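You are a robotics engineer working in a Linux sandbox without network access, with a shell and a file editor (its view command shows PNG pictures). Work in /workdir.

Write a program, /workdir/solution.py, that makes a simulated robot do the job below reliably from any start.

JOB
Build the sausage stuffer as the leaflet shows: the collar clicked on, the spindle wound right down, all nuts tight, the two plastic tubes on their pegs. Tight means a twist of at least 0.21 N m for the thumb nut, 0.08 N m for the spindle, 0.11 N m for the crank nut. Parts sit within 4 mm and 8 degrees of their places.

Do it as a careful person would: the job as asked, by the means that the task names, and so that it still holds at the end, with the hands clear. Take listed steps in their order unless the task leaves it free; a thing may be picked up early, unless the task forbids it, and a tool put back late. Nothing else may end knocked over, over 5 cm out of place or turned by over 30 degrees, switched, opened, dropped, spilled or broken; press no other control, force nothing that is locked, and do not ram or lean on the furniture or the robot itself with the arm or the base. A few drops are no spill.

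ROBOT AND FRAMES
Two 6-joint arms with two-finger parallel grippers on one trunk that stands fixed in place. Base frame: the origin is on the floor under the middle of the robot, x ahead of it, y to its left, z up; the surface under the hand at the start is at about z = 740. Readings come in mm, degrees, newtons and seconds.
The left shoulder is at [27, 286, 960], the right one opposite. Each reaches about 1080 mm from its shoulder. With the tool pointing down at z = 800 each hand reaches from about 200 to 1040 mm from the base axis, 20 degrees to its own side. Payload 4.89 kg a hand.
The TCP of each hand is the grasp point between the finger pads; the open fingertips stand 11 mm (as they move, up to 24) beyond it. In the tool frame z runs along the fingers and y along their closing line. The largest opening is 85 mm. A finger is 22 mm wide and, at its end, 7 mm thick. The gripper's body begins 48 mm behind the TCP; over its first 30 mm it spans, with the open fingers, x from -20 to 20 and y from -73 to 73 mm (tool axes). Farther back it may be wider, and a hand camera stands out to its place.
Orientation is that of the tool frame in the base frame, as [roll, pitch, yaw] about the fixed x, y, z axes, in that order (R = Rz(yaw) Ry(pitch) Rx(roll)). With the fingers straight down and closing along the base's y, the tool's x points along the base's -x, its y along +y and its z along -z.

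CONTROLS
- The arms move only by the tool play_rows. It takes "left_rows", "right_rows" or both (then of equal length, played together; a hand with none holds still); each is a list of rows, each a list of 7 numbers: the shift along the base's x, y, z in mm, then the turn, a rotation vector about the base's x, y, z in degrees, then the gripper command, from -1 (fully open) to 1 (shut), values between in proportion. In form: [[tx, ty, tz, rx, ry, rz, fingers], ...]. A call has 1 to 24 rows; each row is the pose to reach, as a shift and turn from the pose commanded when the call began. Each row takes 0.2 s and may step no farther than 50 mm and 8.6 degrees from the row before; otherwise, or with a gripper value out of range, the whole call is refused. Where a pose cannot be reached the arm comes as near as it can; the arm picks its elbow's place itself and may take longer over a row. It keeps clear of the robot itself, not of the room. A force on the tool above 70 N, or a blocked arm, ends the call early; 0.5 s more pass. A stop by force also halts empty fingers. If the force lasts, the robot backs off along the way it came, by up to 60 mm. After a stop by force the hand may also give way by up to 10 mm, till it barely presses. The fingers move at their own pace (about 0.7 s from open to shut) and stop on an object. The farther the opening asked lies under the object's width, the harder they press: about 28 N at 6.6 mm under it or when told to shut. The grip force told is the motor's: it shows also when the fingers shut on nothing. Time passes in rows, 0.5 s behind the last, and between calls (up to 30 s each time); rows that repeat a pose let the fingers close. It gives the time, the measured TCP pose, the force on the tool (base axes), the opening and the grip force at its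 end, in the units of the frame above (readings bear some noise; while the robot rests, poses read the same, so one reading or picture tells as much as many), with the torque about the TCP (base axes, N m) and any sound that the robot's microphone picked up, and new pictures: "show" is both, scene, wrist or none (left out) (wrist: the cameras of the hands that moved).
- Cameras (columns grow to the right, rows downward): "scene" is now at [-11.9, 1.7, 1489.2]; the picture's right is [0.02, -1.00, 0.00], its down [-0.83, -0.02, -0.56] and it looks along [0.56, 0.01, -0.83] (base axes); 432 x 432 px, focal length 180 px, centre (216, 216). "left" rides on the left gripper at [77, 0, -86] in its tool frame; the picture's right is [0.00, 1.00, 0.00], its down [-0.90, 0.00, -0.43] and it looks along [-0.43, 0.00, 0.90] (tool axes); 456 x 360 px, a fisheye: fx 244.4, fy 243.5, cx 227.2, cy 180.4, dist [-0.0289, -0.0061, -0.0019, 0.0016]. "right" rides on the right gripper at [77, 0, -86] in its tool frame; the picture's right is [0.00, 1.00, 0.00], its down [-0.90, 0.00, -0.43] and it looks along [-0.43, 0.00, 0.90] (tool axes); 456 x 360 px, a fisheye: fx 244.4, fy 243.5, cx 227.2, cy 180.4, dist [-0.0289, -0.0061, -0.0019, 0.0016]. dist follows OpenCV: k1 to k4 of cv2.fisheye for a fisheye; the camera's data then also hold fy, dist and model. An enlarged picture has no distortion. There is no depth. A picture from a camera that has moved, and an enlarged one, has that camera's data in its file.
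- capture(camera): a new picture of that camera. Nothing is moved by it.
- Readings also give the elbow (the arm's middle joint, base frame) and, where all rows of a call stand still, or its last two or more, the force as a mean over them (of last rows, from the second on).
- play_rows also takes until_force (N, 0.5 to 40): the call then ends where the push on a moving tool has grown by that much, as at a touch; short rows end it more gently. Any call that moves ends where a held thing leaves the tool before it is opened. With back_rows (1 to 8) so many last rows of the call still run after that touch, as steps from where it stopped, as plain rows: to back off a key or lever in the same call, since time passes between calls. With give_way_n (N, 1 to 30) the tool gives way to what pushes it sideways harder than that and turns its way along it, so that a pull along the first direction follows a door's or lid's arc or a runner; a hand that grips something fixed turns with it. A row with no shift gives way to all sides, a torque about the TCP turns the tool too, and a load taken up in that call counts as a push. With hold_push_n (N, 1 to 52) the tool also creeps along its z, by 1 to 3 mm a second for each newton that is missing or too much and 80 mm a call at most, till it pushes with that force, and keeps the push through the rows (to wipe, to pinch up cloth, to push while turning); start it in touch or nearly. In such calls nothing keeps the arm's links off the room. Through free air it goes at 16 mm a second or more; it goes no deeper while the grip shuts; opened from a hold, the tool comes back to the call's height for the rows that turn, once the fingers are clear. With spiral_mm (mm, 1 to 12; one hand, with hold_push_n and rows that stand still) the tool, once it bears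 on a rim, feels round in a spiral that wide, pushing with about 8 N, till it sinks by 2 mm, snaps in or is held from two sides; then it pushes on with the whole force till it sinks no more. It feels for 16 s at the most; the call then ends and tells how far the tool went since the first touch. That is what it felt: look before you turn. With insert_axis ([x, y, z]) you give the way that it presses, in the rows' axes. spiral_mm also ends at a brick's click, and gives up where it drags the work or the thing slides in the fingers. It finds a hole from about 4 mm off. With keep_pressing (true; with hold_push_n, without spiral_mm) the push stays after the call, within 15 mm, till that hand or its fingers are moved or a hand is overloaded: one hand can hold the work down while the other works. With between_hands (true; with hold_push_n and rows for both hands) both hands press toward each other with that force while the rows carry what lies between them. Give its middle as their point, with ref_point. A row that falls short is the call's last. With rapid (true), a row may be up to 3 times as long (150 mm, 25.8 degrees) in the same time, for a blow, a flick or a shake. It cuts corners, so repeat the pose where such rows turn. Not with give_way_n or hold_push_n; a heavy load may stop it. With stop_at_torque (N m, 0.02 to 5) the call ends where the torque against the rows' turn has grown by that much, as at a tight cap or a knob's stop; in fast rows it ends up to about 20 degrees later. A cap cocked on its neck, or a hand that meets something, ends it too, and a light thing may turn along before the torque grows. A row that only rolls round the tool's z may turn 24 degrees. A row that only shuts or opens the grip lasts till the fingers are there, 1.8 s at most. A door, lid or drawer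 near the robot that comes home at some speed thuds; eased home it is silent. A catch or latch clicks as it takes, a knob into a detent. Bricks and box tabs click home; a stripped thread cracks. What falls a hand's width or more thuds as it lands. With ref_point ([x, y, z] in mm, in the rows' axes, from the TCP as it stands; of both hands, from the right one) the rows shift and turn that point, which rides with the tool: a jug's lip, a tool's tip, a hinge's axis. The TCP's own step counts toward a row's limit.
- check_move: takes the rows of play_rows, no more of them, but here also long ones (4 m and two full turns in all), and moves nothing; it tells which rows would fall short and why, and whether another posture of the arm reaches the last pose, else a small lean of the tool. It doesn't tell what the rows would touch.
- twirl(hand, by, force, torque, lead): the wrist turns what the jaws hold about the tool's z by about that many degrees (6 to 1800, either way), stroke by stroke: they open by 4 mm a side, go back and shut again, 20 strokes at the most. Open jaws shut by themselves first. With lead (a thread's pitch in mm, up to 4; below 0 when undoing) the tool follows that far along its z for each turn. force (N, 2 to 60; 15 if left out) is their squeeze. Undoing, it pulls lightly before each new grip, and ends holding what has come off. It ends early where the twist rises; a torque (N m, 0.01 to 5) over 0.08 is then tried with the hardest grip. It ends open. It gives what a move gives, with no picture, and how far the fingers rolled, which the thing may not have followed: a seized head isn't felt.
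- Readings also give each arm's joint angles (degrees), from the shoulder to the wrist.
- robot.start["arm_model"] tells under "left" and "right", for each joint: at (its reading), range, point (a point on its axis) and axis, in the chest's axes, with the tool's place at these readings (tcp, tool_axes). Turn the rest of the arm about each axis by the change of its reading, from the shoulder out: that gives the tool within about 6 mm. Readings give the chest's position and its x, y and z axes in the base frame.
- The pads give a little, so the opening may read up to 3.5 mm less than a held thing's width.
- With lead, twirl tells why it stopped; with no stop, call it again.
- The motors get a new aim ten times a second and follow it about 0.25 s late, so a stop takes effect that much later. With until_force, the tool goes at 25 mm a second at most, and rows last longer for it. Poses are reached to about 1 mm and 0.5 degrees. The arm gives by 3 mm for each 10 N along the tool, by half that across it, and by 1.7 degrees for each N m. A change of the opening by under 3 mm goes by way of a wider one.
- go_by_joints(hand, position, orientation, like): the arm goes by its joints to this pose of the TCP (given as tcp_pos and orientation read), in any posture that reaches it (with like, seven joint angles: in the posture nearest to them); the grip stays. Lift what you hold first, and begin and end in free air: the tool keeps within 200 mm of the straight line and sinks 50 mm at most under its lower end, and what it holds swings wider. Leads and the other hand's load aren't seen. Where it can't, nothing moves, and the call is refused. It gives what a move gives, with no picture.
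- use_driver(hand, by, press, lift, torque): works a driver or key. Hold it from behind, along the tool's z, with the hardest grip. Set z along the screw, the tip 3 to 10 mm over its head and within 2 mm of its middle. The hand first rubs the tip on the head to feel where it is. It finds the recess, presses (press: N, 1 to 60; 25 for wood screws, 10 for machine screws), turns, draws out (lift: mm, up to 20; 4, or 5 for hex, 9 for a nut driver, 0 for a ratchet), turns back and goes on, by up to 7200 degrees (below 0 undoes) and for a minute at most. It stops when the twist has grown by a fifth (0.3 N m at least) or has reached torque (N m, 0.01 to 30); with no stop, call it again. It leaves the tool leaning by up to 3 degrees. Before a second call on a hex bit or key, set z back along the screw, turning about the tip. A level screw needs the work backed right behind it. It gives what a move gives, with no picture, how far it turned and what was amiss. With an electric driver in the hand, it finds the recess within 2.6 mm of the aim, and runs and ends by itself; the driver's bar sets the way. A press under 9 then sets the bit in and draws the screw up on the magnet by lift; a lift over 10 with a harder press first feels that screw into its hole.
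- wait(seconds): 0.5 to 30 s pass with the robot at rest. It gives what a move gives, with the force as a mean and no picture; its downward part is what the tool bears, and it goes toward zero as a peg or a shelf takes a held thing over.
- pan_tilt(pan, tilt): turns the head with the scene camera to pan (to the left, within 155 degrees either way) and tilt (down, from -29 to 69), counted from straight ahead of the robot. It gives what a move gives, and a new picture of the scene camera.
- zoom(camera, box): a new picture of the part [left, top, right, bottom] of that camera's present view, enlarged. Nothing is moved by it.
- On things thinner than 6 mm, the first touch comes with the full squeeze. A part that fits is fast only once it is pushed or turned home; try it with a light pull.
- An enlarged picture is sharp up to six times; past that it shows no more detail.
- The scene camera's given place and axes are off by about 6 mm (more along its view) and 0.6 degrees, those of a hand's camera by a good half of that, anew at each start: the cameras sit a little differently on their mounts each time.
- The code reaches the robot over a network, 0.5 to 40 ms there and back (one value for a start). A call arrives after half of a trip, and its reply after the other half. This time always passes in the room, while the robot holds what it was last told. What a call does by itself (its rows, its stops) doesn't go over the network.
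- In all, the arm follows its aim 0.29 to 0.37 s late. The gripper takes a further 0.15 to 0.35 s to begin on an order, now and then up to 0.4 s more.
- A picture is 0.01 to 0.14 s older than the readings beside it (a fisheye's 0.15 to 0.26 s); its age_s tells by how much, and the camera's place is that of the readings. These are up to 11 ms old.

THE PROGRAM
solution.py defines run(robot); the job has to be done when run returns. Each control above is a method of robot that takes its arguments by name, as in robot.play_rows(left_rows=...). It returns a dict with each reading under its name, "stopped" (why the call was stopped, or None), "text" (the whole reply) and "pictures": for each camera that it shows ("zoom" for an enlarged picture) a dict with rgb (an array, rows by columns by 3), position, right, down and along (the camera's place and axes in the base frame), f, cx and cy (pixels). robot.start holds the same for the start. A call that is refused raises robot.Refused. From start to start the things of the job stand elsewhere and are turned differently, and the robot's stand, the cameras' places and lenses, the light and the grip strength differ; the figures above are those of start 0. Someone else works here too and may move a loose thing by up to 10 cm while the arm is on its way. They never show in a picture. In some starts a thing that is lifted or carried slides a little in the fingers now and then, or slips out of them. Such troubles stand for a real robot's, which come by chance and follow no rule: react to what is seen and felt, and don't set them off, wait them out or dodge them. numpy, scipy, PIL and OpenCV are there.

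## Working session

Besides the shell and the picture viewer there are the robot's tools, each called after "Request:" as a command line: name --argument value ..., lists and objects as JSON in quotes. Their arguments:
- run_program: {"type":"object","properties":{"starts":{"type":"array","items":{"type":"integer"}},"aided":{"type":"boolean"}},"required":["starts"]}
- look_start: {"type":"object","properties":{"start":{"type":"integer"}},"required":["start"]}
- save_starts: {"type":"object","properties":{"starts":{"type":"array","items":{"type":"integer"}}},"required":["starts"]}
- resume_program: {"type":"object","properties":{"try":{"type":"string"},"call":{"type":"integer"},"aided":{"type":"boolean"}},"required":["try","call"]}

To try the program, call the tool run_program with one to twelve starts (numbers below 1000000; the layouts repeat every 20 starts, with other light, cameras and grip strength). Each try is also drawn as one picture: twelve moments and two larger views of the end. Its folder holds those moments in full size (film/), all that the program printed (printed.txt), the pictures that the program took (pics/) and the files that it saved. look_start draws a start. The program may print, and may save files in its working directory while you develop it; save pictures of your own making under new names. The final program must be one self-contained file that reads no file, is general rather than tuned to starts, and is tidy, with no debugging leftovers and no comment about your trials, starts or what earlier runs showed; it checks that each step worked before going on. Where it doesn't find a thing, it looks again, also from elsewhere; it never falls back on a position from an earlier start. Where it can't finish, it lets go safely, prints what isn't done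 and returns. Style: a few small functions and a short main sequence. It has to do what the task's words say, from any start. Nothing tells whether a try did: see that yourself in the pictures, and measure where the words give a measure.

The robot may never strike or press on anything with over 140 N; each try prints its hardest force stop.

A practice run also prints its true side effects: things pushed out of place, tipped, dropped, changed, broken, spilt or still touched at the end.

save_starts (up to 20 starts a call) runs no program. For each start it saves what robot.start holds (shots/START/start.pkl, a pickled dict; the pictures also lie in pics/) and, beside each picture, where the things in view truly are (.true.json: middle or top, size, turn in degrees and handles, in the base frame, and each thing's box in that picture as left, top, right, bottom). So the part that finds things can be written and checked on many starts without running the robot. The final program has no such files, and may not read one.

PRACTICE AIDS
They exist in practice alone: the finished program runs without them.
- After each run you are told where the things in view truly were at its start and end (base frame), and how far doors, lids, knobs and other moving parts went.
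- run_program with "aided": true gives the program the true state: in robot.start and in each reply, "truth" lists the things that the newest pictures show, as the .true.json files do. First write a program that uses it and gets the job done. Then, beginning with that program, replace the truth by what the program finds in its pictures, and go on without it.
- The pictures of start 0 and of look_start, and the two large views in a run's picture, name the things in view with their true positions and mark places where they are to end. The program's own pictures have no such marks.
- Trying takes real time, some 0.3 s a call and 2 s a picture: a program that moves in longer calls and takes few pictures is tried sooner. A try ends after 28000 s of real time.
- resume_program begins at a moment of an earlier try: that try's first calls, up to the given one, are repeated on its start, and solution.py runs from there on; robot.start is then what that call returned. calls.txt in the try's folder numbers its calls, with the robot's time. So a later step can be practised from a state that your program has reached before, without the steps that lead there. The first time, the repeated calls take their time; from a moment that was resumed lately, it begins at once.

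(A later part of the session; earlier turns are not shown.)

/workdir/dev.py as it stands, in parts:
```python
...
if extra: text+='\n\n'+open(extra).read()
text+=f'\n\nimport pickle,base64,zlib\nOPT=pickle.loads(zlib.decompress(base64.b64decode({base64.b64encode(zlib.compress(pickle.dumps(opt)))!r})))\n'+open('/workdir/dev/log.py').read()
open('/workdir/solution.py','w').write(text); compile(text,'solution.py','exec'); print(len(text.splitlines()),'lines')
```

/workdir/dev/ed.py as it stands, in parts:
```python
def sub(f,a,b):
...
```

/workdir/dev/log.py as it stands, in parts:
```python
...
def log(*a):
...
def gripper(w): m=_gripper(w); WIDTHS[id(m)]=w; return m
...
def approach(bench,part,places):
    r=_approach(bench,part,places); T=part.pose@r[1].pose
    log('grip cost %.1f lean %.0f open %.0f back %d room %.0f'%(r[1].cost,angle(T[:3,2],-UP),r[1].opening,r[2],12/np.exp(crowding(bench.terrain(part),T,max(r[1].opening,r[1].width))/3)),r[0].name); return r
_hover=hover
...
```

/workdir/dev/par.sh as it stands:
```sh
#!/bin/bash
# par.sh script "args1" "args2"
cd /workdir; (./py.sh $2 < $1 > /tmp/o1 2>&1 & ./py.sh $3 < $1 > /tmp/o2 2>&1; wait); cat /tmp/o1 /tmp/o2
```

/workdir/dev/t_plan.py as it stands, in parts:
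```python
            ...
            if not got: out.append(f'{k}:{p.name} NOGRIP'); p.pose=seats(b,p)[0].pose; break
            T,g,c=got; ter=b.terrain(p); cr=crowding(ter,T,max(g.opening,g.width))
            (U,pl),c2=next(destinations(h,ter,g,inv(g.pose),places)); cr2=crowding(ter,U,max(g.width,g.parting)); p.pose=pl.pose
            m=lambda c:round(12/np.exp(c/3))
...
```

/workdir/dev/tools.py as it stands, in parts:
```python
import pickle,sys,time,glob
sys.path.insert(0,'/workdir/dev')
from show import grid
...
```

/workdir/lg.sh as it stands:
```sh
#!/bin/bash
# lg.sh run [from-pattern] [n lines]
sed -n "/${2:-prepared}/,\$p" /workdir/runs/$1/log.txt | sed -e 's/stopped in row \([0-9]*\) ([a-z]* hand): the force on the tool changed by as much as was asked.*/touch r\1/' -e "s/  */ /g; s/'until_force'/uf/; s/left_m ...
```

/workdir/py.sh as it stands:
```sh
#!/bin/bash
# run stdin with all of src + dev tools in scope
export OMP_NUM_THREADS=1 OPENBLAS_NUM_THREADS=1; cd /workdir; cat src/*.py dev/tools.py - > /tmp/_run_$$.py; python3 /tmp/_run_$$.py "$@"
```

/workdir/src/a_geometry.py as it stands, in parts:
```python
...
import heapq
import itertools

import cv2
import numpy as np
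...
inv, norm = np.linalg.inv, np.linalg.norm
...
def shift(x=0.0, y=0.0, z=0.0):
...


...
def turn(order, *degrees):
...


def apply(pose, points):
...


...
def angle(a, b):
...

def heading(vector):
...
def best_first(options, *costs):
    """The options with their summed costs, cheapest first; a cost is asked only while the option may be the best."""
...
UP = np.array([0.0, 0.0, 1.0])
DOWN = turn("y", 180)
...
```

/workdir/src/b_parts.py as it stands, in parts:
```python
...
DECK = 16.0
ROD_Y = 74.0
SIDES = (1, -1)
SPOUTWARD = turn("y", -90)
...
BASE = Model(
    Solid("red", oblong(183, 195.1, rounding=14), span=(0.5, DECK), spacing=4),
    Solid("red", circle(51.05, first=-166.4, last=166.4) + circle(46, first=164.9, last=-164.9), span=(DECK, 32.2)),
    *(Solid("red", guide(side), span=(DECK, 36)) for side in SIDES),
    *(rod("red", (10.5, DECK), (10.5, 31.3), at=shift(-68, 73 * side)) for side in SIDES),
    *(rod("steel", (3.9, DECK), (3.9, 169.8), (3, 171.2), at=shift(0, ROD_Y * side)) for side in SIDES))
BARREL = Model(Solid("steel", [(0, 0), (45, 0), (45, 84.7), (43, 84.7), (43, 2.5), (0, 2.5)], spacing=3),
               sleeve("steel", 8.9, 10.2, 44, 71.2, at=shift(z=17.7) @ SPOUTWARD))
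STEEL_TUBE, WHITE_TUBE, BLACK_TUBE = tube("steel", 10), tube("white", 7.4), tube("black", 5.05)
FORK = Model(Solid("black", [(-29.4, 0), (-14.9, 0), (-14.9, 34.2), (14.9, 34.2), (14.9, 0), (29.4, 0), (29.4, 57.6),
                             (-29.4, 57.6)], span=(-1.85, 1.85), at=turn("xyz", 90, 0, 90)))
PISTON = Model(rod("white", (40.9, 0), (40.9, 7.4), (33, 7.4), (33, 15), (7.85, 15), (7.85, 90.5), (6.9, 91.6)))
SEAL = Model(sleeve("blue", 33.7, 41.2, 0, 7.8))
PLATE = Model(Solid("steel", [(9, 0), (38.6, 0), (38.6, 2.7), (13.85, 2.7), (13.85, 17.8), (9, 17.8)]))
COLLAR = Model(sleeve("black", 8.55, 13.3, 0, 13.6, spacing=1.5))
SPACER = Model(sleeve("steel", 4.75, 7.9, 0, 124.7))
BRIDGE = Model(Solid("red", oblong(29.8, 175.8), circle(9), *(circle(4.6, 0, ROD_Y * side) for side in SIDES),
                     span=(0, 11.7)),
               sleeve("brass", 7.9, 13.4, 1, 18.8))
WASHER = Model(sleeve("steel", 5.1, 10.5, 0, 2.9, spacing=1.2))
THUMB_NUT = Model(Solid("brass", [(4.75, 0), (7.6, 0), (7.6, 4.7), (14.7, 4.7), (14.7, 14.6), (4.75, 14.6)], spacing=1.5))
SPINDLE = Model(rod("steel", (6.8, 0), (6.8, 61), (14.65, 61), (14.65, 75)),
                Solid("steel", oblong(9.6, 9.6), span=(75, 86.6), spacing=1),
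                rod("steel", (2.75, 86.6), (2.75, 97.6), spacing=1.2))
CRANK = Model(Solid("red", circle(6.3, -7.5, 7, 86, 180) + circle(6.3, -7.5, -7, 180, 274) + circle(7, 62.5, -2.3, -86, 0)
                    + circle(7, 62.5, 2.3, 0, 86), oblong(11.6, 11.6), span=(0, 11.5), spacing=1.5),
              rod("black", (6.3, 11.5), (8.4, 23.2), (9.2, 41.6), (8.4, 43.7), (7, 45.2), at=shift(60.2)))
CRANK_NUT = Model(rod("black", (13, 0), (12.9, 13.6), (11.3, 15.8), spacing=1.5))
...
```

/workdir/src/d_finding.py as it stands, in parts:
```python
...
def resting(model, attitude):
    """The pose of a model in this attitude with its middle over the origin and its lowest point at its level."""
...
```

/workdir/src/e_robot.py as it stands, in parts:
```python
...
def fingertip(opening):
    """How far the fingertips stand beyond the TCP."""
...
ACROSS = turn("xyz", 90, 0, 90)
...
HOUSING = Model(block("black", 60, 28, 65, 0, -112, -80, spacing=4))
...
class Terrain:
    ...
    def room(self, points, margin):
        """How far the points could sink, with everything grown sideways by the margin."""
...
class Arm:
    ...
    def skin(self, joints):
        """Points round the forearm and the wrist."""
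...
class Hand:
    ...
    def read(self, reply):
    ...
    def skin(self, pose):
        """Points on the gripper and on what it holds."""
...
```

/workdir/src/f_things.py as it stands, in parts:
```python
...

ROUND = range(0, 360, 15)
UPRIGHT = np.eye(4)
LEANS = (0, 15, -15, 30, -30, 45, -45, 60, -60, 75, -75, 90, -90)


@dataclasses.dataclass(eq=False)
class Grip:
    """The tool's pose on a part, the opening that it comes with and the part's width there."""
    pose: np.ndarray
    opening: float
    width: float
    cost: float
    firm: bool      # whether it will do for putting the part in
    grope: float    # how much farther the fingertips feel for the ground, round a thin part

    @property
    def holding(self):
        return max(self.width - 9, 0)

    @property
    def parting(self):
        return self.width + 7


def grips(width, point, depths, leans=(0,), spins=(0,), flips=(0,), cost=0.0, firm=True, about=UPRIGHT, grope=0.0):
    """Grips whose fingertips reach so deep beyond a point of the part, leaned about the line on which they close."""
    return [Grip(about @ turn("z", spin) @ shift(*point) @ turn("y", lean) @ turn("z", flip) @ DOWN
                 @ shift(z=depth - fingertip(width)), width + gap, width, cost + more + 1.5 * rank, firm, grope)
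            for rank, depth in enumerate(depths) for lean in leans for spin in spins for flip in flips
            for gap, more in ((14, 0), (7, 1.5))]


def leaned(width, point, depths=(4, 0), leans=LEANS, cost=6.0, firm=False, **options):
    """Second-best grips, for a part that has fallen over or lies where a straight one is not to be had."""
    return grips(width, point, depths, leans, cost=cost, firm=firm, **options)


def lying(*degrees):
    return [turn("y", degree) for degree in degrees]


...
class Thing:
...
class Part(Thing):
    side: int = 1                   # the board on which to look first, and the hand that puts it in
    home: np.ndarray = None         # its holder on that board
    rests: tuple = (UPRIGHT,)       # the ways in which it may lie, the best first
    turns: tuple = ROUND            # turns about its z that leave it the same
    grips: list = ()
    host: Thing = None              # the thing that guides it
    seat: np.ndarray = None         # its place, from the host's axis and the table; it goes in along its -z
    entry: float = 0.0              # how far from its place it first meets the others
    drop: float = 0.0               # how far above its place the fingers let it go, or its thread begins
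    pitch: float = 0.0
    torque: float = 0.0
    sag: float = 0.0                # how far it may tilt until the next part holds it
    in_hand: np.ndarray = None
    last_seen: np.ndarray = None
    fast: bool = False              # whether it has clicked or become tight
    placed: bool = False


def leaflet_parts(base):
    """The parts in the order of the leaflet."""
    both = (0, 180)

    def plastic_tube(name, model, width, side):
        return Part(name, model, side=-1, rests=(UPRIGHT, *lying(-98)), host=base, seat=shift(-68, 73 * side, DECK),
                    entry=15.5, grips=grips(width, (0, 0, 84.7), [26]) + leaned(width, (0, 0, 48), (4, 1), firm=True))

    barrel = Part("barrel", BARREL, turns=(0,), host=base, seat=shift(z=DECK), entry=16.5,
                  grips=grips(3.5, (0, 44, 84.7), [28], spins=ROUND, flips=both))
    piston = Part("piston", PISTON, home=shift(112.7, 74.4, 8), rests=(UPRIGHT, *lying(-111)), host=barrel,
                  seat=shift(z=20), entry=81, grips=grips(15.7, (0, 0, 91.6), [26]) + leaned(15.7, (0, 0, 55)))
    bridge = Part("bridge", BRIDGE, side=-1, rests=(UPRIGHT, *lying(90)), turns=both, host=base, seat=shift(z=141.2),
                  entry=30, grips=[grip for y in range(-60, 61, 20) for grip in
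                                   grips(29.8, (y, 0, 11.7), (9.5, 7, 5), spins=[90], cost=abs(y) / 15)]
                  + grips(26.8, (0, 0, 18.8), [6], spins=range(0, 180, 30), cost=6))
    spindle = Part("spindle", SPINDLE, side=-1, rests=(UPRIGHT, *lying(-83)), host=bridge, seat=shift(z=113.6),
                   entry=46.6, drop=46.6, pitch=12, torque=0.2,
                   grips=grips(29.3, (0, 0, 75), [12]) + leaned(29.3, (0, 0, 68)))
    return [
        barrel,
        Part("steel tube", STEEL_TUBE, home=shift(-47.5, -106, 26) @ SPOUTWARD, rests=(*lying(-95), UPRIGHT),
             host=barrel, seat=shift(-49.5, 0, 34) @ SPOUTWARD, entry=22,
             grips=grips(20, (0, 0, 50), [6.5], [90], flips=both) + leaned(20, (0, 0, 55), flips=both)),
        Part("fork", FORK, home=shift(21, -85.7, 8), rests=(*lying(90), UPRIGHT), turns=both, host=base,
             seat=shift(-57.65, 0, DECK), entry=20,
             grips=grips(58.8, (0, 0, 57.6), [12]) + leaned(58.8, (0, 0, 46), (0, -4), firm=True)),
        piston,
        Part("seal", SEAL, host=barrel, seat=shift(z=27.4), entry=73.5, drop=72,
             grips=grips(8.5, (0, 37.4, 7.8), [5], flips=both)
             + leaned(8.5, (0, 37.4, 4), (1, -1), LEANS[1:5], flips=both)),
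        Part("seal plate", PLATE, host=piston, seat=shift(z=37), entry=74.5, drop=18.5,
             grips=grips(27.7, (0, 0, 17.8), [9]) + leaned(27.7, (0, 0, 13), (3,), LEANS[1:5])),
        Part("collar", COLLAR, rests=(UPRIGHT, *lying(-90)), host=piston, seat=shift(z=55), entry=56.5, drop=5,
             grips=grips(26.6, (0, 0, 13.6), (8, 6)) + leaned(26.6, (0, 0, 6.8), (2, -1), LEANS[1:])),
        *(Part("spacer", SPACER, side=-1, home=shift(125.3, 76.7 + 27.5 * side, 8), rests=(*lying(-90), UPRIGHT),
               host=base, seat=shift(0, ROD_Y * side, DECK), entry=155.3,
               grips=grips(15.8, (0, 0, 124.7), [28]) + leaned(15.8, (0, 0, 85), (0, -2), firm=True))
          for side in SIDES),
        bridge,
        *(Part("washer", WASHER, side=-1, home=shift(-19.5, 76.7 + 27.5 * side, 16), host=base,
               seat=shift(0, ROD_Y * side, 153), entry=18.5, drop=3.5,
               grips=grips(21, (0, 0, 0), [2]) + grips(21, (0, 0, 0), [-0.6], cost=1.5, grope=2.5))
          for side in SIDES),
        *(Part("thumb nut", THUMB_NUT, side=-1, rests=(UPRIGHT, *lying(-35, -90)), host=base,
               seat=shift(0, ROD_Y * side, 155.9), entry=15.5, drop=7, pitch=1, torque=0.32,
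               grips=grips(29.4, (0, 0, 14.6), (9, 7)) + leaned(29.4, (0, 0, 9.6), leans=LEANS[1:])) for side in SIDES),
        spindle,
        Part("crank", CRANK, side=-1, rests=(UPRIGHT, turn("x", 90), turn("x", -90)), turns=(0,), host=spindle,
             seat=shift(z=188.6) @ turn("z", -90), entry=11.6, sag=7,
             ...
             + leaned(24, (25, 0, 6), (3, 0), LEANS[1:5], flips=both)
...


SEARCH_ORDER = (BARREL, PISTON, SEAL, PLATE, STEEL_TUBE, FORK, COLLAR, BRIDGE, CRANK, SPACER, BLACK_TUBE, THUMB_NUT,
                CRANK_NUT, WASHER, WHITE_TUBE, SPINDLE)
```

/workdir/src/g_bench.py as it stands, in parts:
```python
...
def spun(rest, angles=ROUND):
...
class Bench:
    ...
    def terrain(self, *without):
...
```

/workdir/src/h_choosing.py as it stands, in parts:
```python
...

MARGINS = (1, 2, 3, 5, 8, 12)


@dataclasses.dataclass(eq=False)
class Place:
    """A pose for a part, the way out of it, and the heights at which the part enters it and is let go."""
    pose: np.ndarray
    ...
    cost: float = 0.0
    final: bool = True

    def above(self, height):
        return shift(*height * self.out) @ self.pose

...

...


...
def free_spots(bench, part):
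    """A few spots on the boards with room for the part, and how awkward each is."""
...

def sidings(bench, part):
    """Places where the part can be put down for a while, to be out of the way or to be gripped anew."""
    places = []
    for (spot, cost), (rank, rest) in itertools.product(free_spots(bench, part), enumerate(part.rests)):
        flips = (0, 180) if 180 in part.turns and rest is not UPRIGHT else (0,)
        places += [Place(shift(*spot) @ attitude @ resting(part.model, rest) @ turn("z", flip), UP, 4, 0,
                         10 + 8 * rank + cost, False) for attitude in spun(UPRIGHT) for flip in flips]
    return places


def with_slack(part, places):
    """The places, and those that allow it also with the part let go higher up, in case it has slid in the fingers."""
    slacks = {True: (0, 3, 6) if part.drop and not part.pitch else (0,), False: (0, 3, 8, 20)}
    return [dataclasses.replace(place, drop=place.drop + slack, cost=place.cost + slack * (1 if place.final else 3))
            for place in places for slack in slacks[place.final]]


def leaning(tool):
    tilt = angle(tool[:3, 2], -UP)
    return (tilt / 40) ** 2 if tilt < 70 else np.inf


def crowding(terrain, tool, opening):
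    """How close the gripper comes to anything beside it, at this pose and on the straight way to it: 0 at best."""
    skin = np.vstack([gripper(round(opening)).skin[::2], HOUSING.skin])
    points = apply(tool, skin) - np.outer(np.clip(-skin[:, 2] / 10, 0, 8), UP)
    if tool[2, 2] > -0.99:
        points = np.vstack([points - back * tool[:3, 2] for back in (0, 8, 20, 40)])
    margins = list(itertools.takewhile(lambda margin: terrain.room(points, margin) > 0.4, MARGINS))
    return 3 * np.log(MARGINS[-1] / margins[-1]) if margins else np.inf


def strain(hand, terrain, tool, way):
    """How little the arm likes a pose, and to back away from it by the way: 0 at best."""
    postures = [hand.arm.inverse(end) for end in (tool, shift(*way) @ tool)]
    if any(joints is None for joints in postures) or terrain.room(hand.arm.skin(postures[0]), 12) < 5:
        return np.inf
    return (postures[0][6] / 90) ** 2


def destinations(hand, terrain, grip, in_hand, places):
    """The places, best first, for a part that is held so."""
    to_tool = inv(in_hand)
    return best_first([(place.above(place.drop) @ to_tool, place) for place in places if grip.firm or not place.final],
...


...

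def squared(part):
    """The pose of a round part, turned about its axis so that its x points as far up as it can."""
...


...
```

```bash
cd /workdir; ./lg.sh 024_start2 "SEARCH collar .500.1" 40 220; ./lg.sh 024_start17 "SEARCH collar . 485" 30 200
```

```text
 370 620.7 SEARCH collar [500.1 -26.3 749.4] 200 -> [ 532.1 -201.1 745.7]
 372 629.6 24r [-139.9 463. 40. 18. 11.4 114.1] l -> [ 399.8 518.1 1088.8] F [0.4 0.7 0.4] w 40.9 0.0 
 373 630.7 2r [0. 0. 0. 0. 0. 0.] l -> [ 399.9 518. 1088.8] F [-0.3 -0.3 0.7] w 40.9 0.3 
 375 635.1 18r [ 124.1 288.8 -213.9 19.4 -28. 68.5] r -> [ 521.7 -229.4 874.6] F [-0.4 -0.1 0.9] w 85.1 0.0 
 378 639.5 18r [ 21.9 30.7 4.9 -9.4 20. -88.8] r -> [ 545.1 -199.3 880. ] F [ 0.8 -0.1 0.3] w 85.1 0.1 
 379 639.5 fit#123 measure COLLAR sup 0.00 moved [0. 0. 0. 0. 0. 0.] at [ 532.1 -201.1 745.7] tilt 95.2
 379 639.5 fit#124 measure COLLAR sup 0.25 moved [ 0.8 2. -2.4 -0. -0.2 -0.7] at [ 529.5 -206.8 758.6] tilt 104.5
 381 643.6 13r [-142.4 8. 257.8 -3.7 -4.8 -35.4] r -> [ 402. -190.2 1137.4] F [-0.3 1.2 -0.2] w 85.1 0.1 
 384 647.5 15r [ -52.3 -151.2 0.4 0.3 0.2 70.1] r -> [ 349.4 -341.2 1138.2] F [-0.5 0. -0.5] w 85.1 0.0 
 387 651.4 15r [ 123.2 -101.3 -0.4 0.2 -0.3 70.1] r -> [ 471.9 -442. 1137.7] F [-0.3 0.5 -0.3] w 85.1 0.1 
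 388 651.4 fit#125 find COLLAR sup 0.39 moved [ 0.5 -1.5 -3.7 -0.3 -1.1 -0.9] at [ 264.1 -359.8 736.8] tilt 111.1
 388 651.4 SEARCH collar [ 483.4 -304.1 749.4] 300 -> [ 264.1 -359.8 736.8]
 389 651.4 check right hand would fall short: row 9, 10, 11, 12, 13 (row 9: the arm would meet the robot's body; short by 29.0 
 390 651.4 check right hand would fall short: row 9, 10, 11, 12, 13, 14 (row 9: the arm would meet the robot's body; short by 3
 391 651.4 check right hand would fall short: row 10, 11, 12 (row 10: the arm would meet the robot's body; short by 15.0 mm and
 392 651.4 check right hand would fall short: row 8, 9, 10, 11, 12 (row 8: the arm would meet the robot's body; short by 11.0 m
 393 651.4 check right hand would fall short: row 9, 10, 11, 12, 13 (row 9: the arm would meet the robot's body; short by 39.0 
 394 651.4 check right hand would fall short: row 10, 11, 12 (row 10: the arm would meet the robot's body; short by 37.0 mm and
 395 651.4 check right hand would fall short: row 9, 10, 11, 12 (row 9: the arm would meet the robot's body; short by 36.0 mm a
 396 651.4 check right hand would fall short: row 9, 10, 11, 12 (row 9: the arm would meet the robot's body; short by 25.0 mm a
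 397 651.4 check right hand would fall short: row 8, 9, 10 (row 8: the arm would meet the robot's body; short by 7.0 mm and 1.0
 398 651.4 check right hand would fall short: row 8, 9, 10, 11, 12, 13 (row 8: the arm would meet the robot's body; short by 7.
 399 651.4 check right hand would fall short: row 10, 11, 12 (row 10: the arm would meet the robot's body; short by 18.0 mm and
 400 651.4 check right hand would fall short: row 10, 11, 12 (row 10: the arm would meet the robot's body; short by 35.0 mm and
 401 651.4 check right hand would fall short: row 8, 9, 10, 11 (row 8: the arm would meet the robot's body; short by 4.0 mm and
 402 651.4 check right hand would fall short: row 10, 11, 12 (row 10: the arm would meet the robot's body; short by 9.0 mm and 
 403 651.4 check right hand would fall short: row 9, 10, 11 (row 9: the arm would meet the robot's body; short by 30.0 mm and 4
 404 651.4 check right hand would fall short: row 9, 10, 11 (row 9: the arm would meet the robot's body; short by 31.0 mm and 5
 405 651.4 check right hand would fall short: row 9, 10, 11 (row 9: the arm would meet the robot's body; short by 26.0 mm and 4
 406 651.4 check right hand would fall short: row 9, 10, 11, 12 (row 9: the arm would meet the robot's body; short by 14.0 mm a
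 407 651.4 check right hand would fall short: row 12, 13, 14 (row 12: the arm would meet the robot's body; short by 30.0 mm and
 408 651.4 check right hand would fall short: row 10, 11, 12 (row 10: the arm would meet the robot's body; short by 32.0 mm and
 408 651.4 TROUBLE locate the right hand finds no place to look from
 408 651.4 > recover
 408 651.4 > locate collar
 409 651.4 check right hand would fall short: row 9, 10, 11, 12, 13 (row 9: the arm would meet the robot's body; short by 29.0 
 410 651.4 check right hand would fall short: row 9, 10, 11, 12, 13, 14 (row 9: the arm would meet the robot's body; short by 3
 411 651.4 check right hand would fall short: row 10, 11, 12 (row 10: the arm would meet the robot's body; short by 15.0 mm and
 412 651.4 check right hand would fall short: row 8, 9, 10, 11, 12 (row 8: the arm would meet the robot's body; short by 11.0 m
 413 651.4 check right hand would fall short: row 9, 10, 11, 12, 13 (row 9: the arm would meet the robot's body; short by 39.0 
 381 639.6 SEARCH collar [ 485. -254. 749.2] 300 -> [ 267.9 -321.4 745.7]
 382 639.6 check right hand would fall short: row 10, 11, 12, 13 (row 10: the arm would meet the robot's body; short by 27.0 mm
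 383 639.6 check right hand would fall short: row 9, 10, 11, 12, 13 (row 9: the arm would meet the robot's body; short by 33.0 
 384 639.6 check right hand would fall short: row 11 (row 11: the arm would meet the robot's body; short by 4.0 mm and 0.0 degr
 385 639.6 check right hand would fall short: row 9, 10, 11, 12, 13 (row 9: the arm would meet the robot's body; short by 17.0 
 386 639.6 check right hand would fall short: row 9, 10, 11, 12, 13 (row 9: the arm would meet the robot's body; short by 11.0 
 387 639.6 check right hand would fall short: row 9, 10, 11, 12, 13 (row 9: the arm would meet the robot's body; short by 23.0 
 388 639.6 check right hand would fall short: row 10, 11, 12 (row 10: the arm would meet the robot's body; short by 21.0 mm and
 389 639.6 check right hand would fall short: row 9, 10, 11, 12, 13 (row 9: the arm would meet the robot's body; short by 6.0 m
 390 639.6 check right hand would fall short: row 9, 10, 11 (row 9: the arm would meet the robot's body; short by 32.0 mm and 2
 391 639.6 check right hand would fall short: row 9, 10, 11, 12 (row 9: the arm would meet the robot's body; short by 22.0 mm a
 392 639.6 check right hand would fall short: row 10, 11 (row 10: the arm would meet the robot's body; short by 25.0 mm and 2.0
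 393 639.6 check right hand would fall short: row 9, 10, 11, 12, 13 (row 9: the arm would meet the robot's body; short by 27.0 
 395 648.9 14r [-214.4 86.8 -258.4 -5.8 1.1 -30.7] r -> [ 274.2 -304.7 878.5] F [ 0.9 -0.2 -0.8] w 84.9 0.0 
 397 648.9 check right hand would fall short: row 7, 8, 9, 10, 11, 12, 13, 14 (row 7: the arm would meet the robot's body; shor
 398 648.9 check right hand would fall short: row 7, 8, 9, 10, 11, 12, 13, 14 (row 7: the arm would meet the robot's body; shor
 399 648.9 check right hand would fall short: row 9, 10, 11, 12, 13, 14 (row 9: the arm would meet the robot's body; short by 7
 400 648.9 check right hand would fall short: row 7, 8, 9, 10, 11, 12, 13, 14 (row 7: the arm would meet the robot's body; shor
 401 648.9 check right hand would fall short: row 6, 7, 8, 9, 10, 11, 12, 13, 14, 15 (row 6: the arm would meet the robot's bod
 403 653.6 16r [-31.8 -1.8 93.4 0.3 0.2 -78.8] r -> [ 241.4 -307.9 972.5] F [ 0.1 -0.1 0. ] w 84.9 0.1 
 404 653.6 fit#96 measure COLLAR sup 0.11 moved [-1.2 2.3 -2.4 8.2 0.9 4.1] at [ 266.7 -319.2 743.2] tilt 88.4
 404 653.6 fit#97 measure COLLAR sup 0.16 moved [ 0.7 1. -1.9 -0.8 1.7 1.2] at [ 267.5 -323.6 736.7] tilt 118.9
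 404 653.6 TROUBLE locate it is nowhere to be seen
 404 653.6 > recover
 404 653.6 > locate collar
 406 657.6 13r [ 158.6 -212.1 116.7 1.6 12. 17.9] r -> [ 400.2 -520. 1090. ] F [ 0. -0.4 0.4] w 84.9 0.1 
 408 661.0 13r [ -77.5 -275.5 -102.1 7.4 -17.1 46.3] l -> [323.1 244.2 987.3] F [ 0.1 -0.5 0.6] w 39.9 0.0 
 411 664.9 15r [-13.8 66.7 0.2 -0.2 -0.1 -70. ] l -> [308.6 311.3 987.4] F [ 0.3 -0.3 -0.3] w 39.9 0.1 
 414 668.9 16r [ 58.6 35. 0.1 0.1 -0.2 -70.5] l -> [367.9 346.5 987.5] F [-0.3 -0.8 0. ] w 39.9 0.1 
 415 668.9 fit#98 find COLLAR sup 0.23 moved [ 0.5 -1.5 -2.5 0.1 -3.1 -1.2] at [263.5 285.7 750.6] tilt 83.6
```

View /workdir/runs/024_start5/film.png

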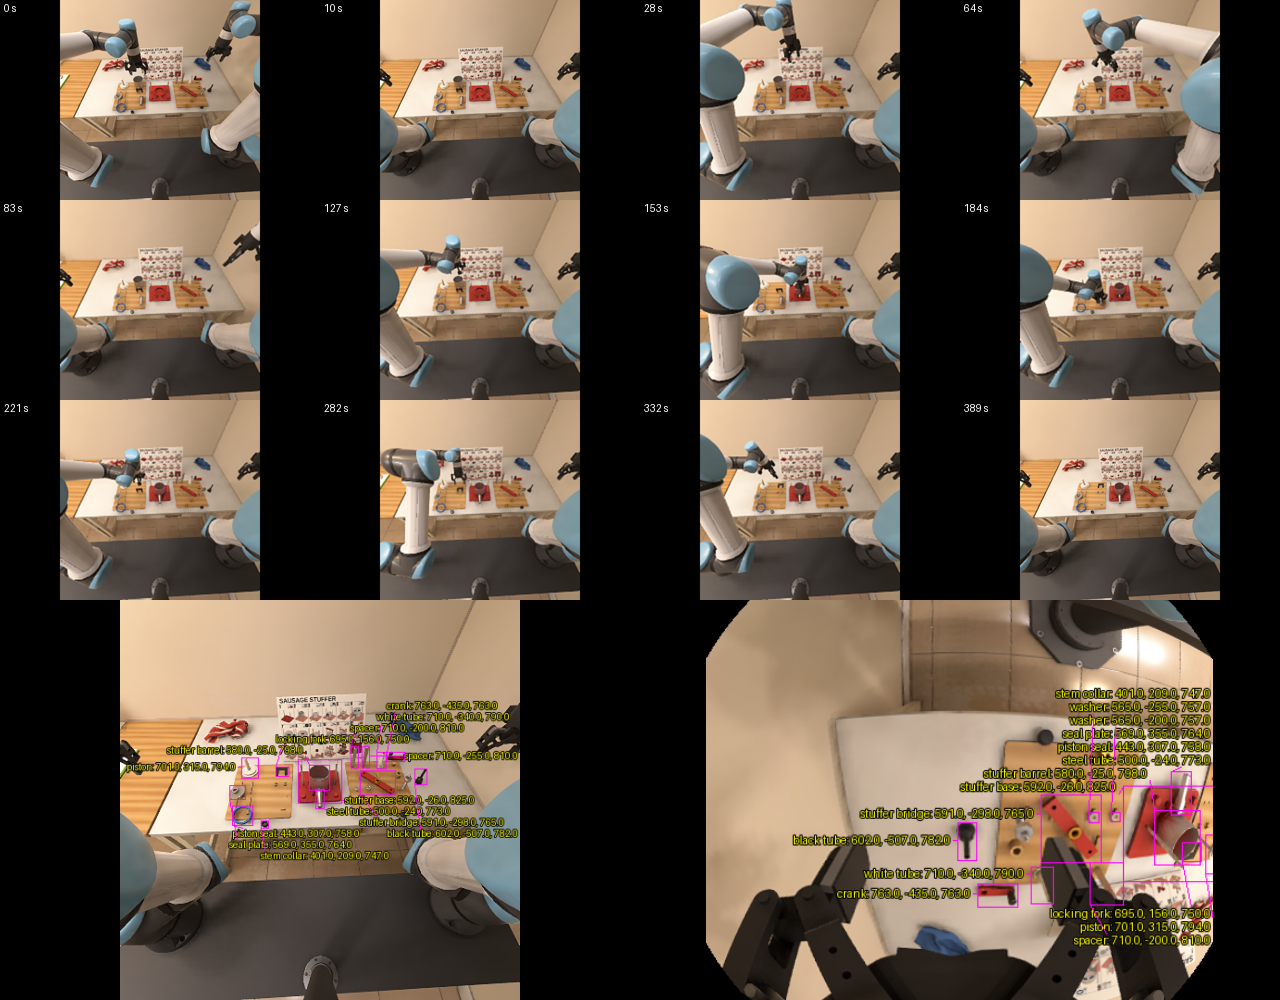

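```bash
cd /workdir; cp -r src src_bak_0; cat dev/ed.py; cat > /tmp/e.py <<'EOF'
import sys; sys.path.insert(0,'/workdir/dev')
from ed import sub
import re
s=open('/workdir/src/f_things.py').read()
a=s.index('ROUND = range'); b=s.index('def lying(')
s=s[:a]+'''ROUND = range(0, 360, 15)
UPRIGHT = np.eye(4)
BOTH = (0, 180)


@dataclasses.dataclass(eq=False)
class Grip:
    """The tool's pose on a part, the opening that it comes with and the part's width there."""
    pose: np.ndarray
    opening: float
    width: float
    cost: float
    firm: bool      # whether it will do for putting the part in
    grope: float    # how much farther a shallow grip goes, unless the fingertips meet the ground

    @property
    def holding(self):
        return max(self.width - 9, 0)

    @property
    def parting(self):
        return min(self.width + 7, 85)


def grips(width, point, depths, leans=(0,), spins=(0,), flips=(0,), cost=0.0, firm=True, about=UPRIGHT, aside=0.0):
    """Grips whose fingertips reach so deep beyond a point of the part, leaned about the line on which they close."""
    axes = [about @ turn("z", spin) @ shift(*point) @ turn("y", lean) @ turn("z", flip) @ DOWN
            for lean in leans for spin in spins for flip in flips]
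    return [Grip(pose @ shift(aside, 0, depth - fingertip(width)), min(width + gap, 85), width,
                 cost + more + 1.5 * rank, firm, np.clip(5 - depth, 0, 4))
            for rank, depth in enumerate(depths) for pose in axes for gap, more in ((14, 0), (7, 1.5))]


def leaned(width, point, most=105, cost=6.0, firm=False, **options):
    """Second-best grips, down to one with a corner of the pads, for a part that has fallen or is hard to get at."""
    holds = ((0, 5), (7, 4), (-7, 4), (9, 2), (-9, 2), (10.5, -0.5), (-10.5, -0.5))
    return [grip for aside, depth in holds for grip in
            grips(width, point, [depth], range(-most, most + 1, 15), cost=cost + 5 - depth, firm=firm, aside=aside,
                  **options)]


'''+s[b:]
s=s.replace('''def lying(*degrees):
    return [turn("y", degree) for degree in degrees]''','''def tipped(*degrees, axis="y"):
    return [turn(axis, degree) for degree in degrees]''')
s=s.replace('''    rests: tuple = (UPRIGHT,)       # the ways in which it may lie, the best first
''','''    rests: list = (UPRIGHT,)        # the ways in which it may lie, the best first
    topples: list = ()              # ways in which it can be let go to fall upright
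''')
a=s.index('def leaflet_parts'); b=s.index('SEARCH_ORDER')
s=s[:a]+'''def leaflet_parts(base):
    """The parts in the order of the leaflet."""
    def plastic_tube(name, model, width, side):
        return Part(name, model, side=-1, rests=tipped(0, -98), host=base, seat=shift(-68, 73 * side, DECK),
                    entry=15.5, grips=grips(width, (0, 0, 84.7), [26]) + leaned(width, (0, 0, 54), firm=True))

    barrel = Part("barrel", BARREL, rests=tipped(0, 90), turns=(0,), host=base, seat=shift(z=DECK), entry=16.5,
                  grips=grips(3.5, (0, 44, 84.7), [28], spins=ROUND, flips=BOTH))
    piston = Part("piston", PISTON, home=shift(112.7, 74.4, 8), rests=tipped(0, -111), host=barrel,
                  seat=shift(z=20), entry=81, grips=grips(15.7, (0, 0, 91.6), [26]) + leaned(15.7, (0, 0, 58)))
    bridge = Part("bridge", BRIDGE, side=-1, rests=tipped(0, 90, 180), turns=BOTH, host=base, seat=shift(z=141.2),
                  topples=tipped(40, -40) + tipped(60, -60, axis="x"), entry=30,
                  grips=[grip for y in range(-60, 61, 20) for grip in
                         grips(29.8, (y, 0, 11.7), (9.5, 7, 5), spins=[90], cost=abs(y) / 15)]
                  + grips(26.8, (0, 0, 18.8), [6], spins=range(0, 180, 30), cost=6)
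                  + leaned(29.8, (65, 0, 5.85), 180, spins=(90, 270), cost=9)
                  + grips(11.7, (0, 0, 0), [4], spins=BOTH, flips=BOTH, cost=9, firm=False,
                          about=shift(0, 30, 5.85) @ turn("xyz", 90, 0, 0) @ turn("y", 90)))
    spindle = Part("spindle", SPINDLE, side=-1, rests=tipped(0, -83), host=bridge, seat=shift(z=113.6),
                   entry=46.6, drop=46.6, pitch=12, torque=0.2,
                   grips=grips(29.3, (0, 0, 75), [12]) + leaned(29.3, (0, 0, 68), 135))
    return [
        barrel,
        Part("steel tube", STEEL_TUBE, home=shift(-47.5, -106, 26) @ SPOUTWARD, rests=tipped(-95, 0),
             host=barrel, seat=shift(-49.5, 0, 34) @ SPOUTWARD, entry=22,
             grips=grips(20, (0, 0, 50), [6.5], [90], flips=BOTH) + leaned(20, (0, 0, 55), 120, flips=BOTH)),
        Part("fork", FORK, home=shift(21, -85.7, 8), rests=tipped(90, 0), turns=BOTH, host=base,
             seat=shift(-57.65, 0, DECK), entry=20,
             grips=grips(58.8, (0, 0, 57.6), [12]) + leaned(58.8, (0, 0, 44), 120, firm=True)),
        piston,
        Part("seal", SEAL, host=barrel, seat=shift(z=27.4), entry=73.5, drop=72,
             grips=grips(8.5, (0, 37.4, 7.8), [5], flips=BOTH) + leaned(8.5, (0, 37.4, 4), 30, flips=BOTH)),
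        Part("seal plate", PLATE, rests=tipped(0, 180), topples=tipped(45, 60, 70), host=piston, seat=shift(z=37),
             entry=74.5, drop=18.5, grips=grips(27.7, (0, 0, 17.8), [9]) + leaned(27.7, (0, 0, 14), 30)
             + leaned(77.2, (0, 0, 1.35), 180, cost=9)),
        Part("collar", COLLAR, rests=tipped(0, -90), topples=tipped(30), host=piston, seat=shift(z=55), entry=56.5,
             drop=5, grips=grips(26.6, (0, 0, 13.6), (8, 6)) + leaned(26.6, (0, 0, 6.8))),
        *(Part("spacer", SPACER, side=-1, home=shift(125.3, 76.7 + 27.5 * side, 8), rests=tipped(-90, 0),
               host=base, seat=shift(0, ROD_Y * side, DECK), entry=155.3,
               grips=grips(15.8, (0, 0, 124.7), [28]) + leaned(15.8, (0, 0, 85), firm=True)) for side in SIDES),
        bridge,
        *(Part("washer", WASHER, side=-1, home=shift(-19.5, 76.7 + 27.5 * side, 16), host=base,
               seat=shift(0, ROD_Y * side, 153), entry=18.5, drop=3.5,
               grips=grips(21, (0, 0, 2.9), (4.9, 1.4)) + leaned(21, (0, 0, 1.5), 30)) for side in SIDES),
        *(Part("thumb nut", THUMB_NUT, side=-1, rests=tipped(0, -35, -90, 180), host=base,
               seat=shift(0, ROD_Y * side, 155.9), entry=15.5, drop=7, pitch=1, torque=0.32,
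               grips=grips(29.4, (0, 0, 14.6), (9, 7)) + leaned(29.4, (0, 0, 9.6), 180)) for side in SIDES),
        spindle,
        Part("crank", CRANK, side=-1, rests=tipped(0, 90, -90, axis="x") + tipped(-155), turns=(0,), host=spindle,
             topples=tipped(-40) + tipped(30, -30, axis="x"), seat=shift(z=188.6) @ turn("z", -90), entry=11.6, sag=7,
             grips=grips(26.6, (0, 0, 11.5), (9, 7), flips=BOTH) + grips(24, (25, 0, 11.5), (9, 7), flips=BOTH, cost=2)
             + leaned(24, (25, 0, 6), 180, flips=BOTH)
             + grips(17.8, (0, 0, 34), [12], spins=range(0, 360, 30), cost=6, firm=False, about=shift(60.2))
             + leaned(17.8, (0, 0, 34), spins=(90, 270), cost=9, about=shift(60.2))),
        Part("crank nut", CRANK_NUT, side=-1, rests=tipped(0, -90, 180), topples=tipped(30), host=spindle,
             seat=shift(z=200.1), entry=11.2, drop=7, pitch=1, torque=0.17,
             grips=grips(25.9, (0, 0, 15.8), (12, 9)) + leaned(25.9, (0, 0, 8), 180)),
        plastic_tube("white tube", WHITE_TUBE, 14.8, 1),
        plastic_tube("black tube", BLACK_TUBE, 10.1, -1)]


'''+s[b:]
open('/workdir/src/f_things.py','w').write(s)
EOF
python3 /tmp/e.py; ./py.sh <<'EOF'
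t=time.process_time(); P=leaflet_parts(Thing('b',BASE)); print(time.process_time()-t,[len(p.grips) for p in P])
for g in P[9].grips[-8::2]: print(g.pose[:3,:4].round(1))
T=turn('y',-155); pts=apply(T,CRANK.skin); 
for a in (-150,-152,-155,-158,155,152): 
    pts=apply(turn('y',a),CRANK.skin); lo=pts[:,2]-pts[:,2].min(); print(a,lo[CRANK.skin[:,0]<10].min().round(1),lo[CRANK.skin[:,2]>40].min().round(1))
EOF
```

```text
def sub(f,a,b):
    f='/workdir/'+(f if '/' in f else __import__('glob').glob(f'/workdir/src/{f}_*.py')[0][9:])
    s=open(f).read(); assert s.count(a)==1,(f,s.count(a),a); open(f,'w').write(s.replace(a,b))
0.37141307200000007 [96, 480, 240, 212, 144, 422, 214, 212, 212, 762, 74, 74, 354, 354, 268, 1160, 354, 212, 212]
[[-0.   0.  -1.  20.5]
 [-1.   0.   0.  30. ]
 [ 0.   1.  -0.   5.8]]
[[ 0.  -0.  -1.  20.5]
 [ 1.  -0.   0.  30. ]
 [-0.  -1.  -0.   5.8]]
[[ 0.  -0.  -1.  20.5]
 [ 1.  -0.   0.  30. ]
 [-0.  -1.  -0.   5.8]]
[[-0.   0.  -1.  20.5]
 [-1.   0.   0.  30. ]
 [ 0.   1.  -0.   5.8]]
-150 0.0 4.6
-152 0.0 2.1
-155 1.8 0.0
-158 5.8 0.0
155 54.7 0.0
152 56.6 0.0
```

```bash
cd /workdir; cat > /tmp/e.py <<'EOF'
import sys; sys.path.insert(0,'/workdir/dev')
from ed import sub
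sub('f','''[4], spins=BOTH, flips=BOTH, cost=9, firm=False,
                          about=shift(0, 30, 5.85) @ turn("xyz", 90, 0, 0) @ turn("y", 90)))''','''[4], flips=BOTH, cost=9, firm=False, about=shift(0, 30, 5.85) @ ACROSS))''')
sub('f','tipped(-155)','tipped(-154)')
# choosing
sub('h','''    final: bool = True

''','''    final: bool = True
    pickups: list = ()      # leaning poses of the tool, of which one should be feasible afterwards

''')
s=open('/workdir/src/h_choosing.py').read()
a=s.index('def sidings'); b=s.index('def with_slack')
s=s[:a]+'''def sidings(bench, part):
    """Places where the part can be put down for a while, to be out of the way or to be gripped anew."""
    places, spots = [], free_spots(bench, part)
    for rest in (rest for rest in [*part.rests, *part.topples] if rest[2, 2] > -0.6):
        lying, cost = resting(part.model, rest), 10 + angle(rest[2, :3], part.rests[0][2, :3]) / 10
        slant = shift(z=apply(lying, part.model.middle)[2] + 10) @ turn("z", heading(rest[:, 2])) @ turn("y", 40)
        pickups = [slant @ turn("z", flip) @ DOWN @ shift(z=-24) for flip in BOTH if rest[2, 2] < 0.2]
        for (spot, awkward), spin, flip in itertools.product(spots, SPINS, BOTH if part.turns is BOTH else [0]):
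            there = shift(*spot) @ spin
            places.append(Place(there @ lying @ SPINS[flip // 15], UP, 4, 0, cost + awkward, False,
                                [there @ pickup for pickup in pickups]))
    return places


'''+s[b:]
a=s.index('def leaning'); b=s.index('def strain')
s=s[:a]+'''def leaning(tool):
    tilt = math.degrees(math.acos(max(min(-tool[2, 2], 1), -1)))
    return (tilt / 40) ** 2 if tilt < 95 else np.inf


@functools.cache
def swept(wide, narrow):
    """Points on the gripper at a wide opening and on its fingertips at a narrow one, and the room that each needs."""
    tips = gripper(narrow).skin
    skin = np.vstack([tips[tips[:, 2] > fingertip(narrow) - 1], gripper(wide).skin[::2], HOUSING.skin])
    return skin, np.outer(np.clip(-skin[:, 2] / 10, 0, 8), UP)


def crowding(terrain, tool, wide, narrow):
    """How close the gripper comes to anything beside it, at this pose and on the straight way to it: 0 at best."""
    skin, needed = swept(round(wide), round(narrow))
    if terrain.room(apply(tool, skin[::15]) - needed[::15], 1) < 0.4:
        return np.inf
    points = apply(tool, skin) - needed
    if tool[2, 2] > -0.99:
        points = np.vstack([points - back * tool[:3, 2] for back in (0, 8, 20, 40)])
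    margins = list(itertools.takewhile(lambda margin: terrain.room(points, margin) > 0.4, MARGINS))
    return 3 * np.log(MARGINS[-1] / margins[-1]) if margins else np.inf


'''+s[b:]
a=s.index('def destinations'); b=s.index('def squared')
s=s[:a]+'''def prospect(hand, terrain, place):
    """How hard it will be to pick the part up from this place."""
    costs = [crowding(terrain, tool, 40, 25) + strain(hand, terrain, tool, 60 * UP) for tool in place.pickups]
    return min(*costs, 12) if costs else 0


def destinations(hand, terrain, grip, in_hand, places):
    """The places, best first, for a part that is held so."""
    to_tool = inv(in_hand)
    return best_first([(place.above(place.drop) @ to_tool, place) for place in places if grip.firm or not place.final],
                      lambda tool, place: place.cost + leaning(tool),
                      lambda tool, place: crowding(terrain, tool, grip.parting, grip.width),
                      lambda tool, place: strain(hand, terrain, tool, (place.entry - place.drop + 20) * place.out),
                      lambda tool, place: prospect(hand, terrain, place))


def approaches(hand, terrain, part, places):
    """The ways, best first, in which the hand can grip the part and bring it to one of the places."""
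    least = [min((place.cost for place in places if firm or not place.final), default=np.inf) for firm in (0, 1)]

    @functools.cache
    def onward(grip):
        return next(destinations(hand, terrain, grip, inv(grip.pose), places), (None, np.inf))[1] - least[grip.firm]

    twins = [part.pose @ turn("z", a) for a in part.turns]
    return best_first([(twin @ grip.pose, grip) for twin in twins for grip in part.grips],
                      lambda tool, grip: grip.cost + leaning(tool) + least[grip.firm] + 10 * tool[2, 1] ** 2,
                      lambda tool, grip: crowding(terrain, tool, grip.opening, grip.width),
                      lambda tool, grip: strain(hand, terrain, tool, 60 * UP),
                      lambda tool, grip: onward(grip))


'''+s[b:]
s=s.replace('MARGINS = (1, 2, 3, 5, 8, 12)\n','MARGINS = (1, 2, 3, 5, 8, 12)\nSPINS = spun(UPRIGHT)\n')
open('/workdir/src/h_choosing.py','w').write(s)
sub('a','import itertools\n','import itertools\nimport math\n')
s=open('/workdir/dev/t_plan.py').read()
s=s.replace('max(g.opening,g.width)','g.opening,g.width').replace('max(g.width,g.parting)','g.parting,g.width')
open('/workdir/dev/t_plan.py','w').write(s)
sub('dev/log.py','max(r[1].opening,r[1].width)','r[1].opening,r[1].width')
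EOF
python3 /tmp/e.py; ./py.sh <<'EOF'
P=leaflet_parts(Thing('b',BASE))
for g in P[9].grips[-4::2]: print(g.pose[:3,:4].round(1))
EOF
time dev/par.sh dev/t_plan.py "range(0,10)" "range(10,20)"
```

```text
[[-0.  -0.  -1.  20.5]
 [-1.   0.   0.  30. ]
 [-0.   1.  -0.   5.9]]
[[ 0.   0.  -1.  20.5]
 [ 1.  -0.   0.  30. ]
 [-0.  -1.  -0.   5.9]]
0 cpu 17 4:seal g9.0 lean8>15 room12>12 ASIDE10 6s; 13:thumb nut g6.0 lean10>15 room8>12 ASIDE12 1s; 17:white tube NOGRIP
1 cpu 8 
2 cpu 19 4:seal g9.0 lean1>15 room12>12 ASIDE10 5s; 12:thumb nut g6.0 lean7>15 room12>12 ASIDE12 1s; 13:thumb nut g7.0 lean5>45 room12>12 ASIDE12 1s; 16:crank nut g6.0 lean13>15 room12>12 ASIDE12 1s
3 cpu 10 
4 cpu 11 1:crank g0.0 lean1>0 room12>12 ASIDE15 0s; 12:thumb nut g6.0 lean10>15 room12>12 ASIDE12 1s; 15:crank OTHER g0.0 lean0>0 room12>8  0s
5 cpu 12 16:crank nut g7.0 lean6>15 room12>12 ASIDE10 2s
6 cpu 16 4:seal g9.0 lean1>15 room12>12 ASIDE10 5s; 16:crank nut g7.0 lean15>15 room12>12 ASIDE12 1s
7 cpu 10 6:collar g7.0 lean14>30 room12>12 ASIDE10 1s; 9:bridge g6.0 lean1>0 room12>12  0s
8 cpu 10 15:crank g9.0 lean19>30 room12>12 ASIDE14 1s; 15:crank OTHER g0.0 lean0>0 room12>8  0s
9 cpu 14 16:crank nut g7.0 lean1>30 room12>12 ASIDE10 1s; 18:black tube g7.0 lean54>45 room12>12  4s
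10 cpu 14 18:black tube g7.0 lean52>45 room12>12  4s
11 cpu 15 1:thumb nut g0.0 lean4>0 room12>12 ASIDE11 0s; 18:black tube g6.0 lean21>75 room12>12  7s
12 cpu 23 17:white tube g7.0 lean39>60 room12>12  8s; 18:black tube g6.0 lean44>45 room12>12  6s
13 cpu 20 4:seal g9.0 lean11>15 room12>12 ASIDE10 3s; 15:crank g3.5 lean3>0 room1>8  0s; 16:crank nut g7.0 lean10>30 room8>12 ASIDE12 3s; 18:black tube g7.0 lean53>45 room12>12  6s
14 cpu 12 15:crank g10.0 lean59>30 room8>12 ASIDE13 2s
15 cpu 10 
16 cpu 11 6:collar g9.0 lean14>15 room12>12 ASIDE10 2s
17 cpu 14 4:seal g9.0 lean15>30 room12>12 ASIDE11 3s
18 cpu 15 15:crank g14.5 lean28>60 room12>12 ASIDE12 5s; 18:black tube g7.0 lean54>45 room12>12  2s
19 cpu 9 16:crank nut g6.0 lean11>15 room12>12 ASIDE12 1s
real	2m31.343s
user	4m44.071s
sys	0m1.197s
```

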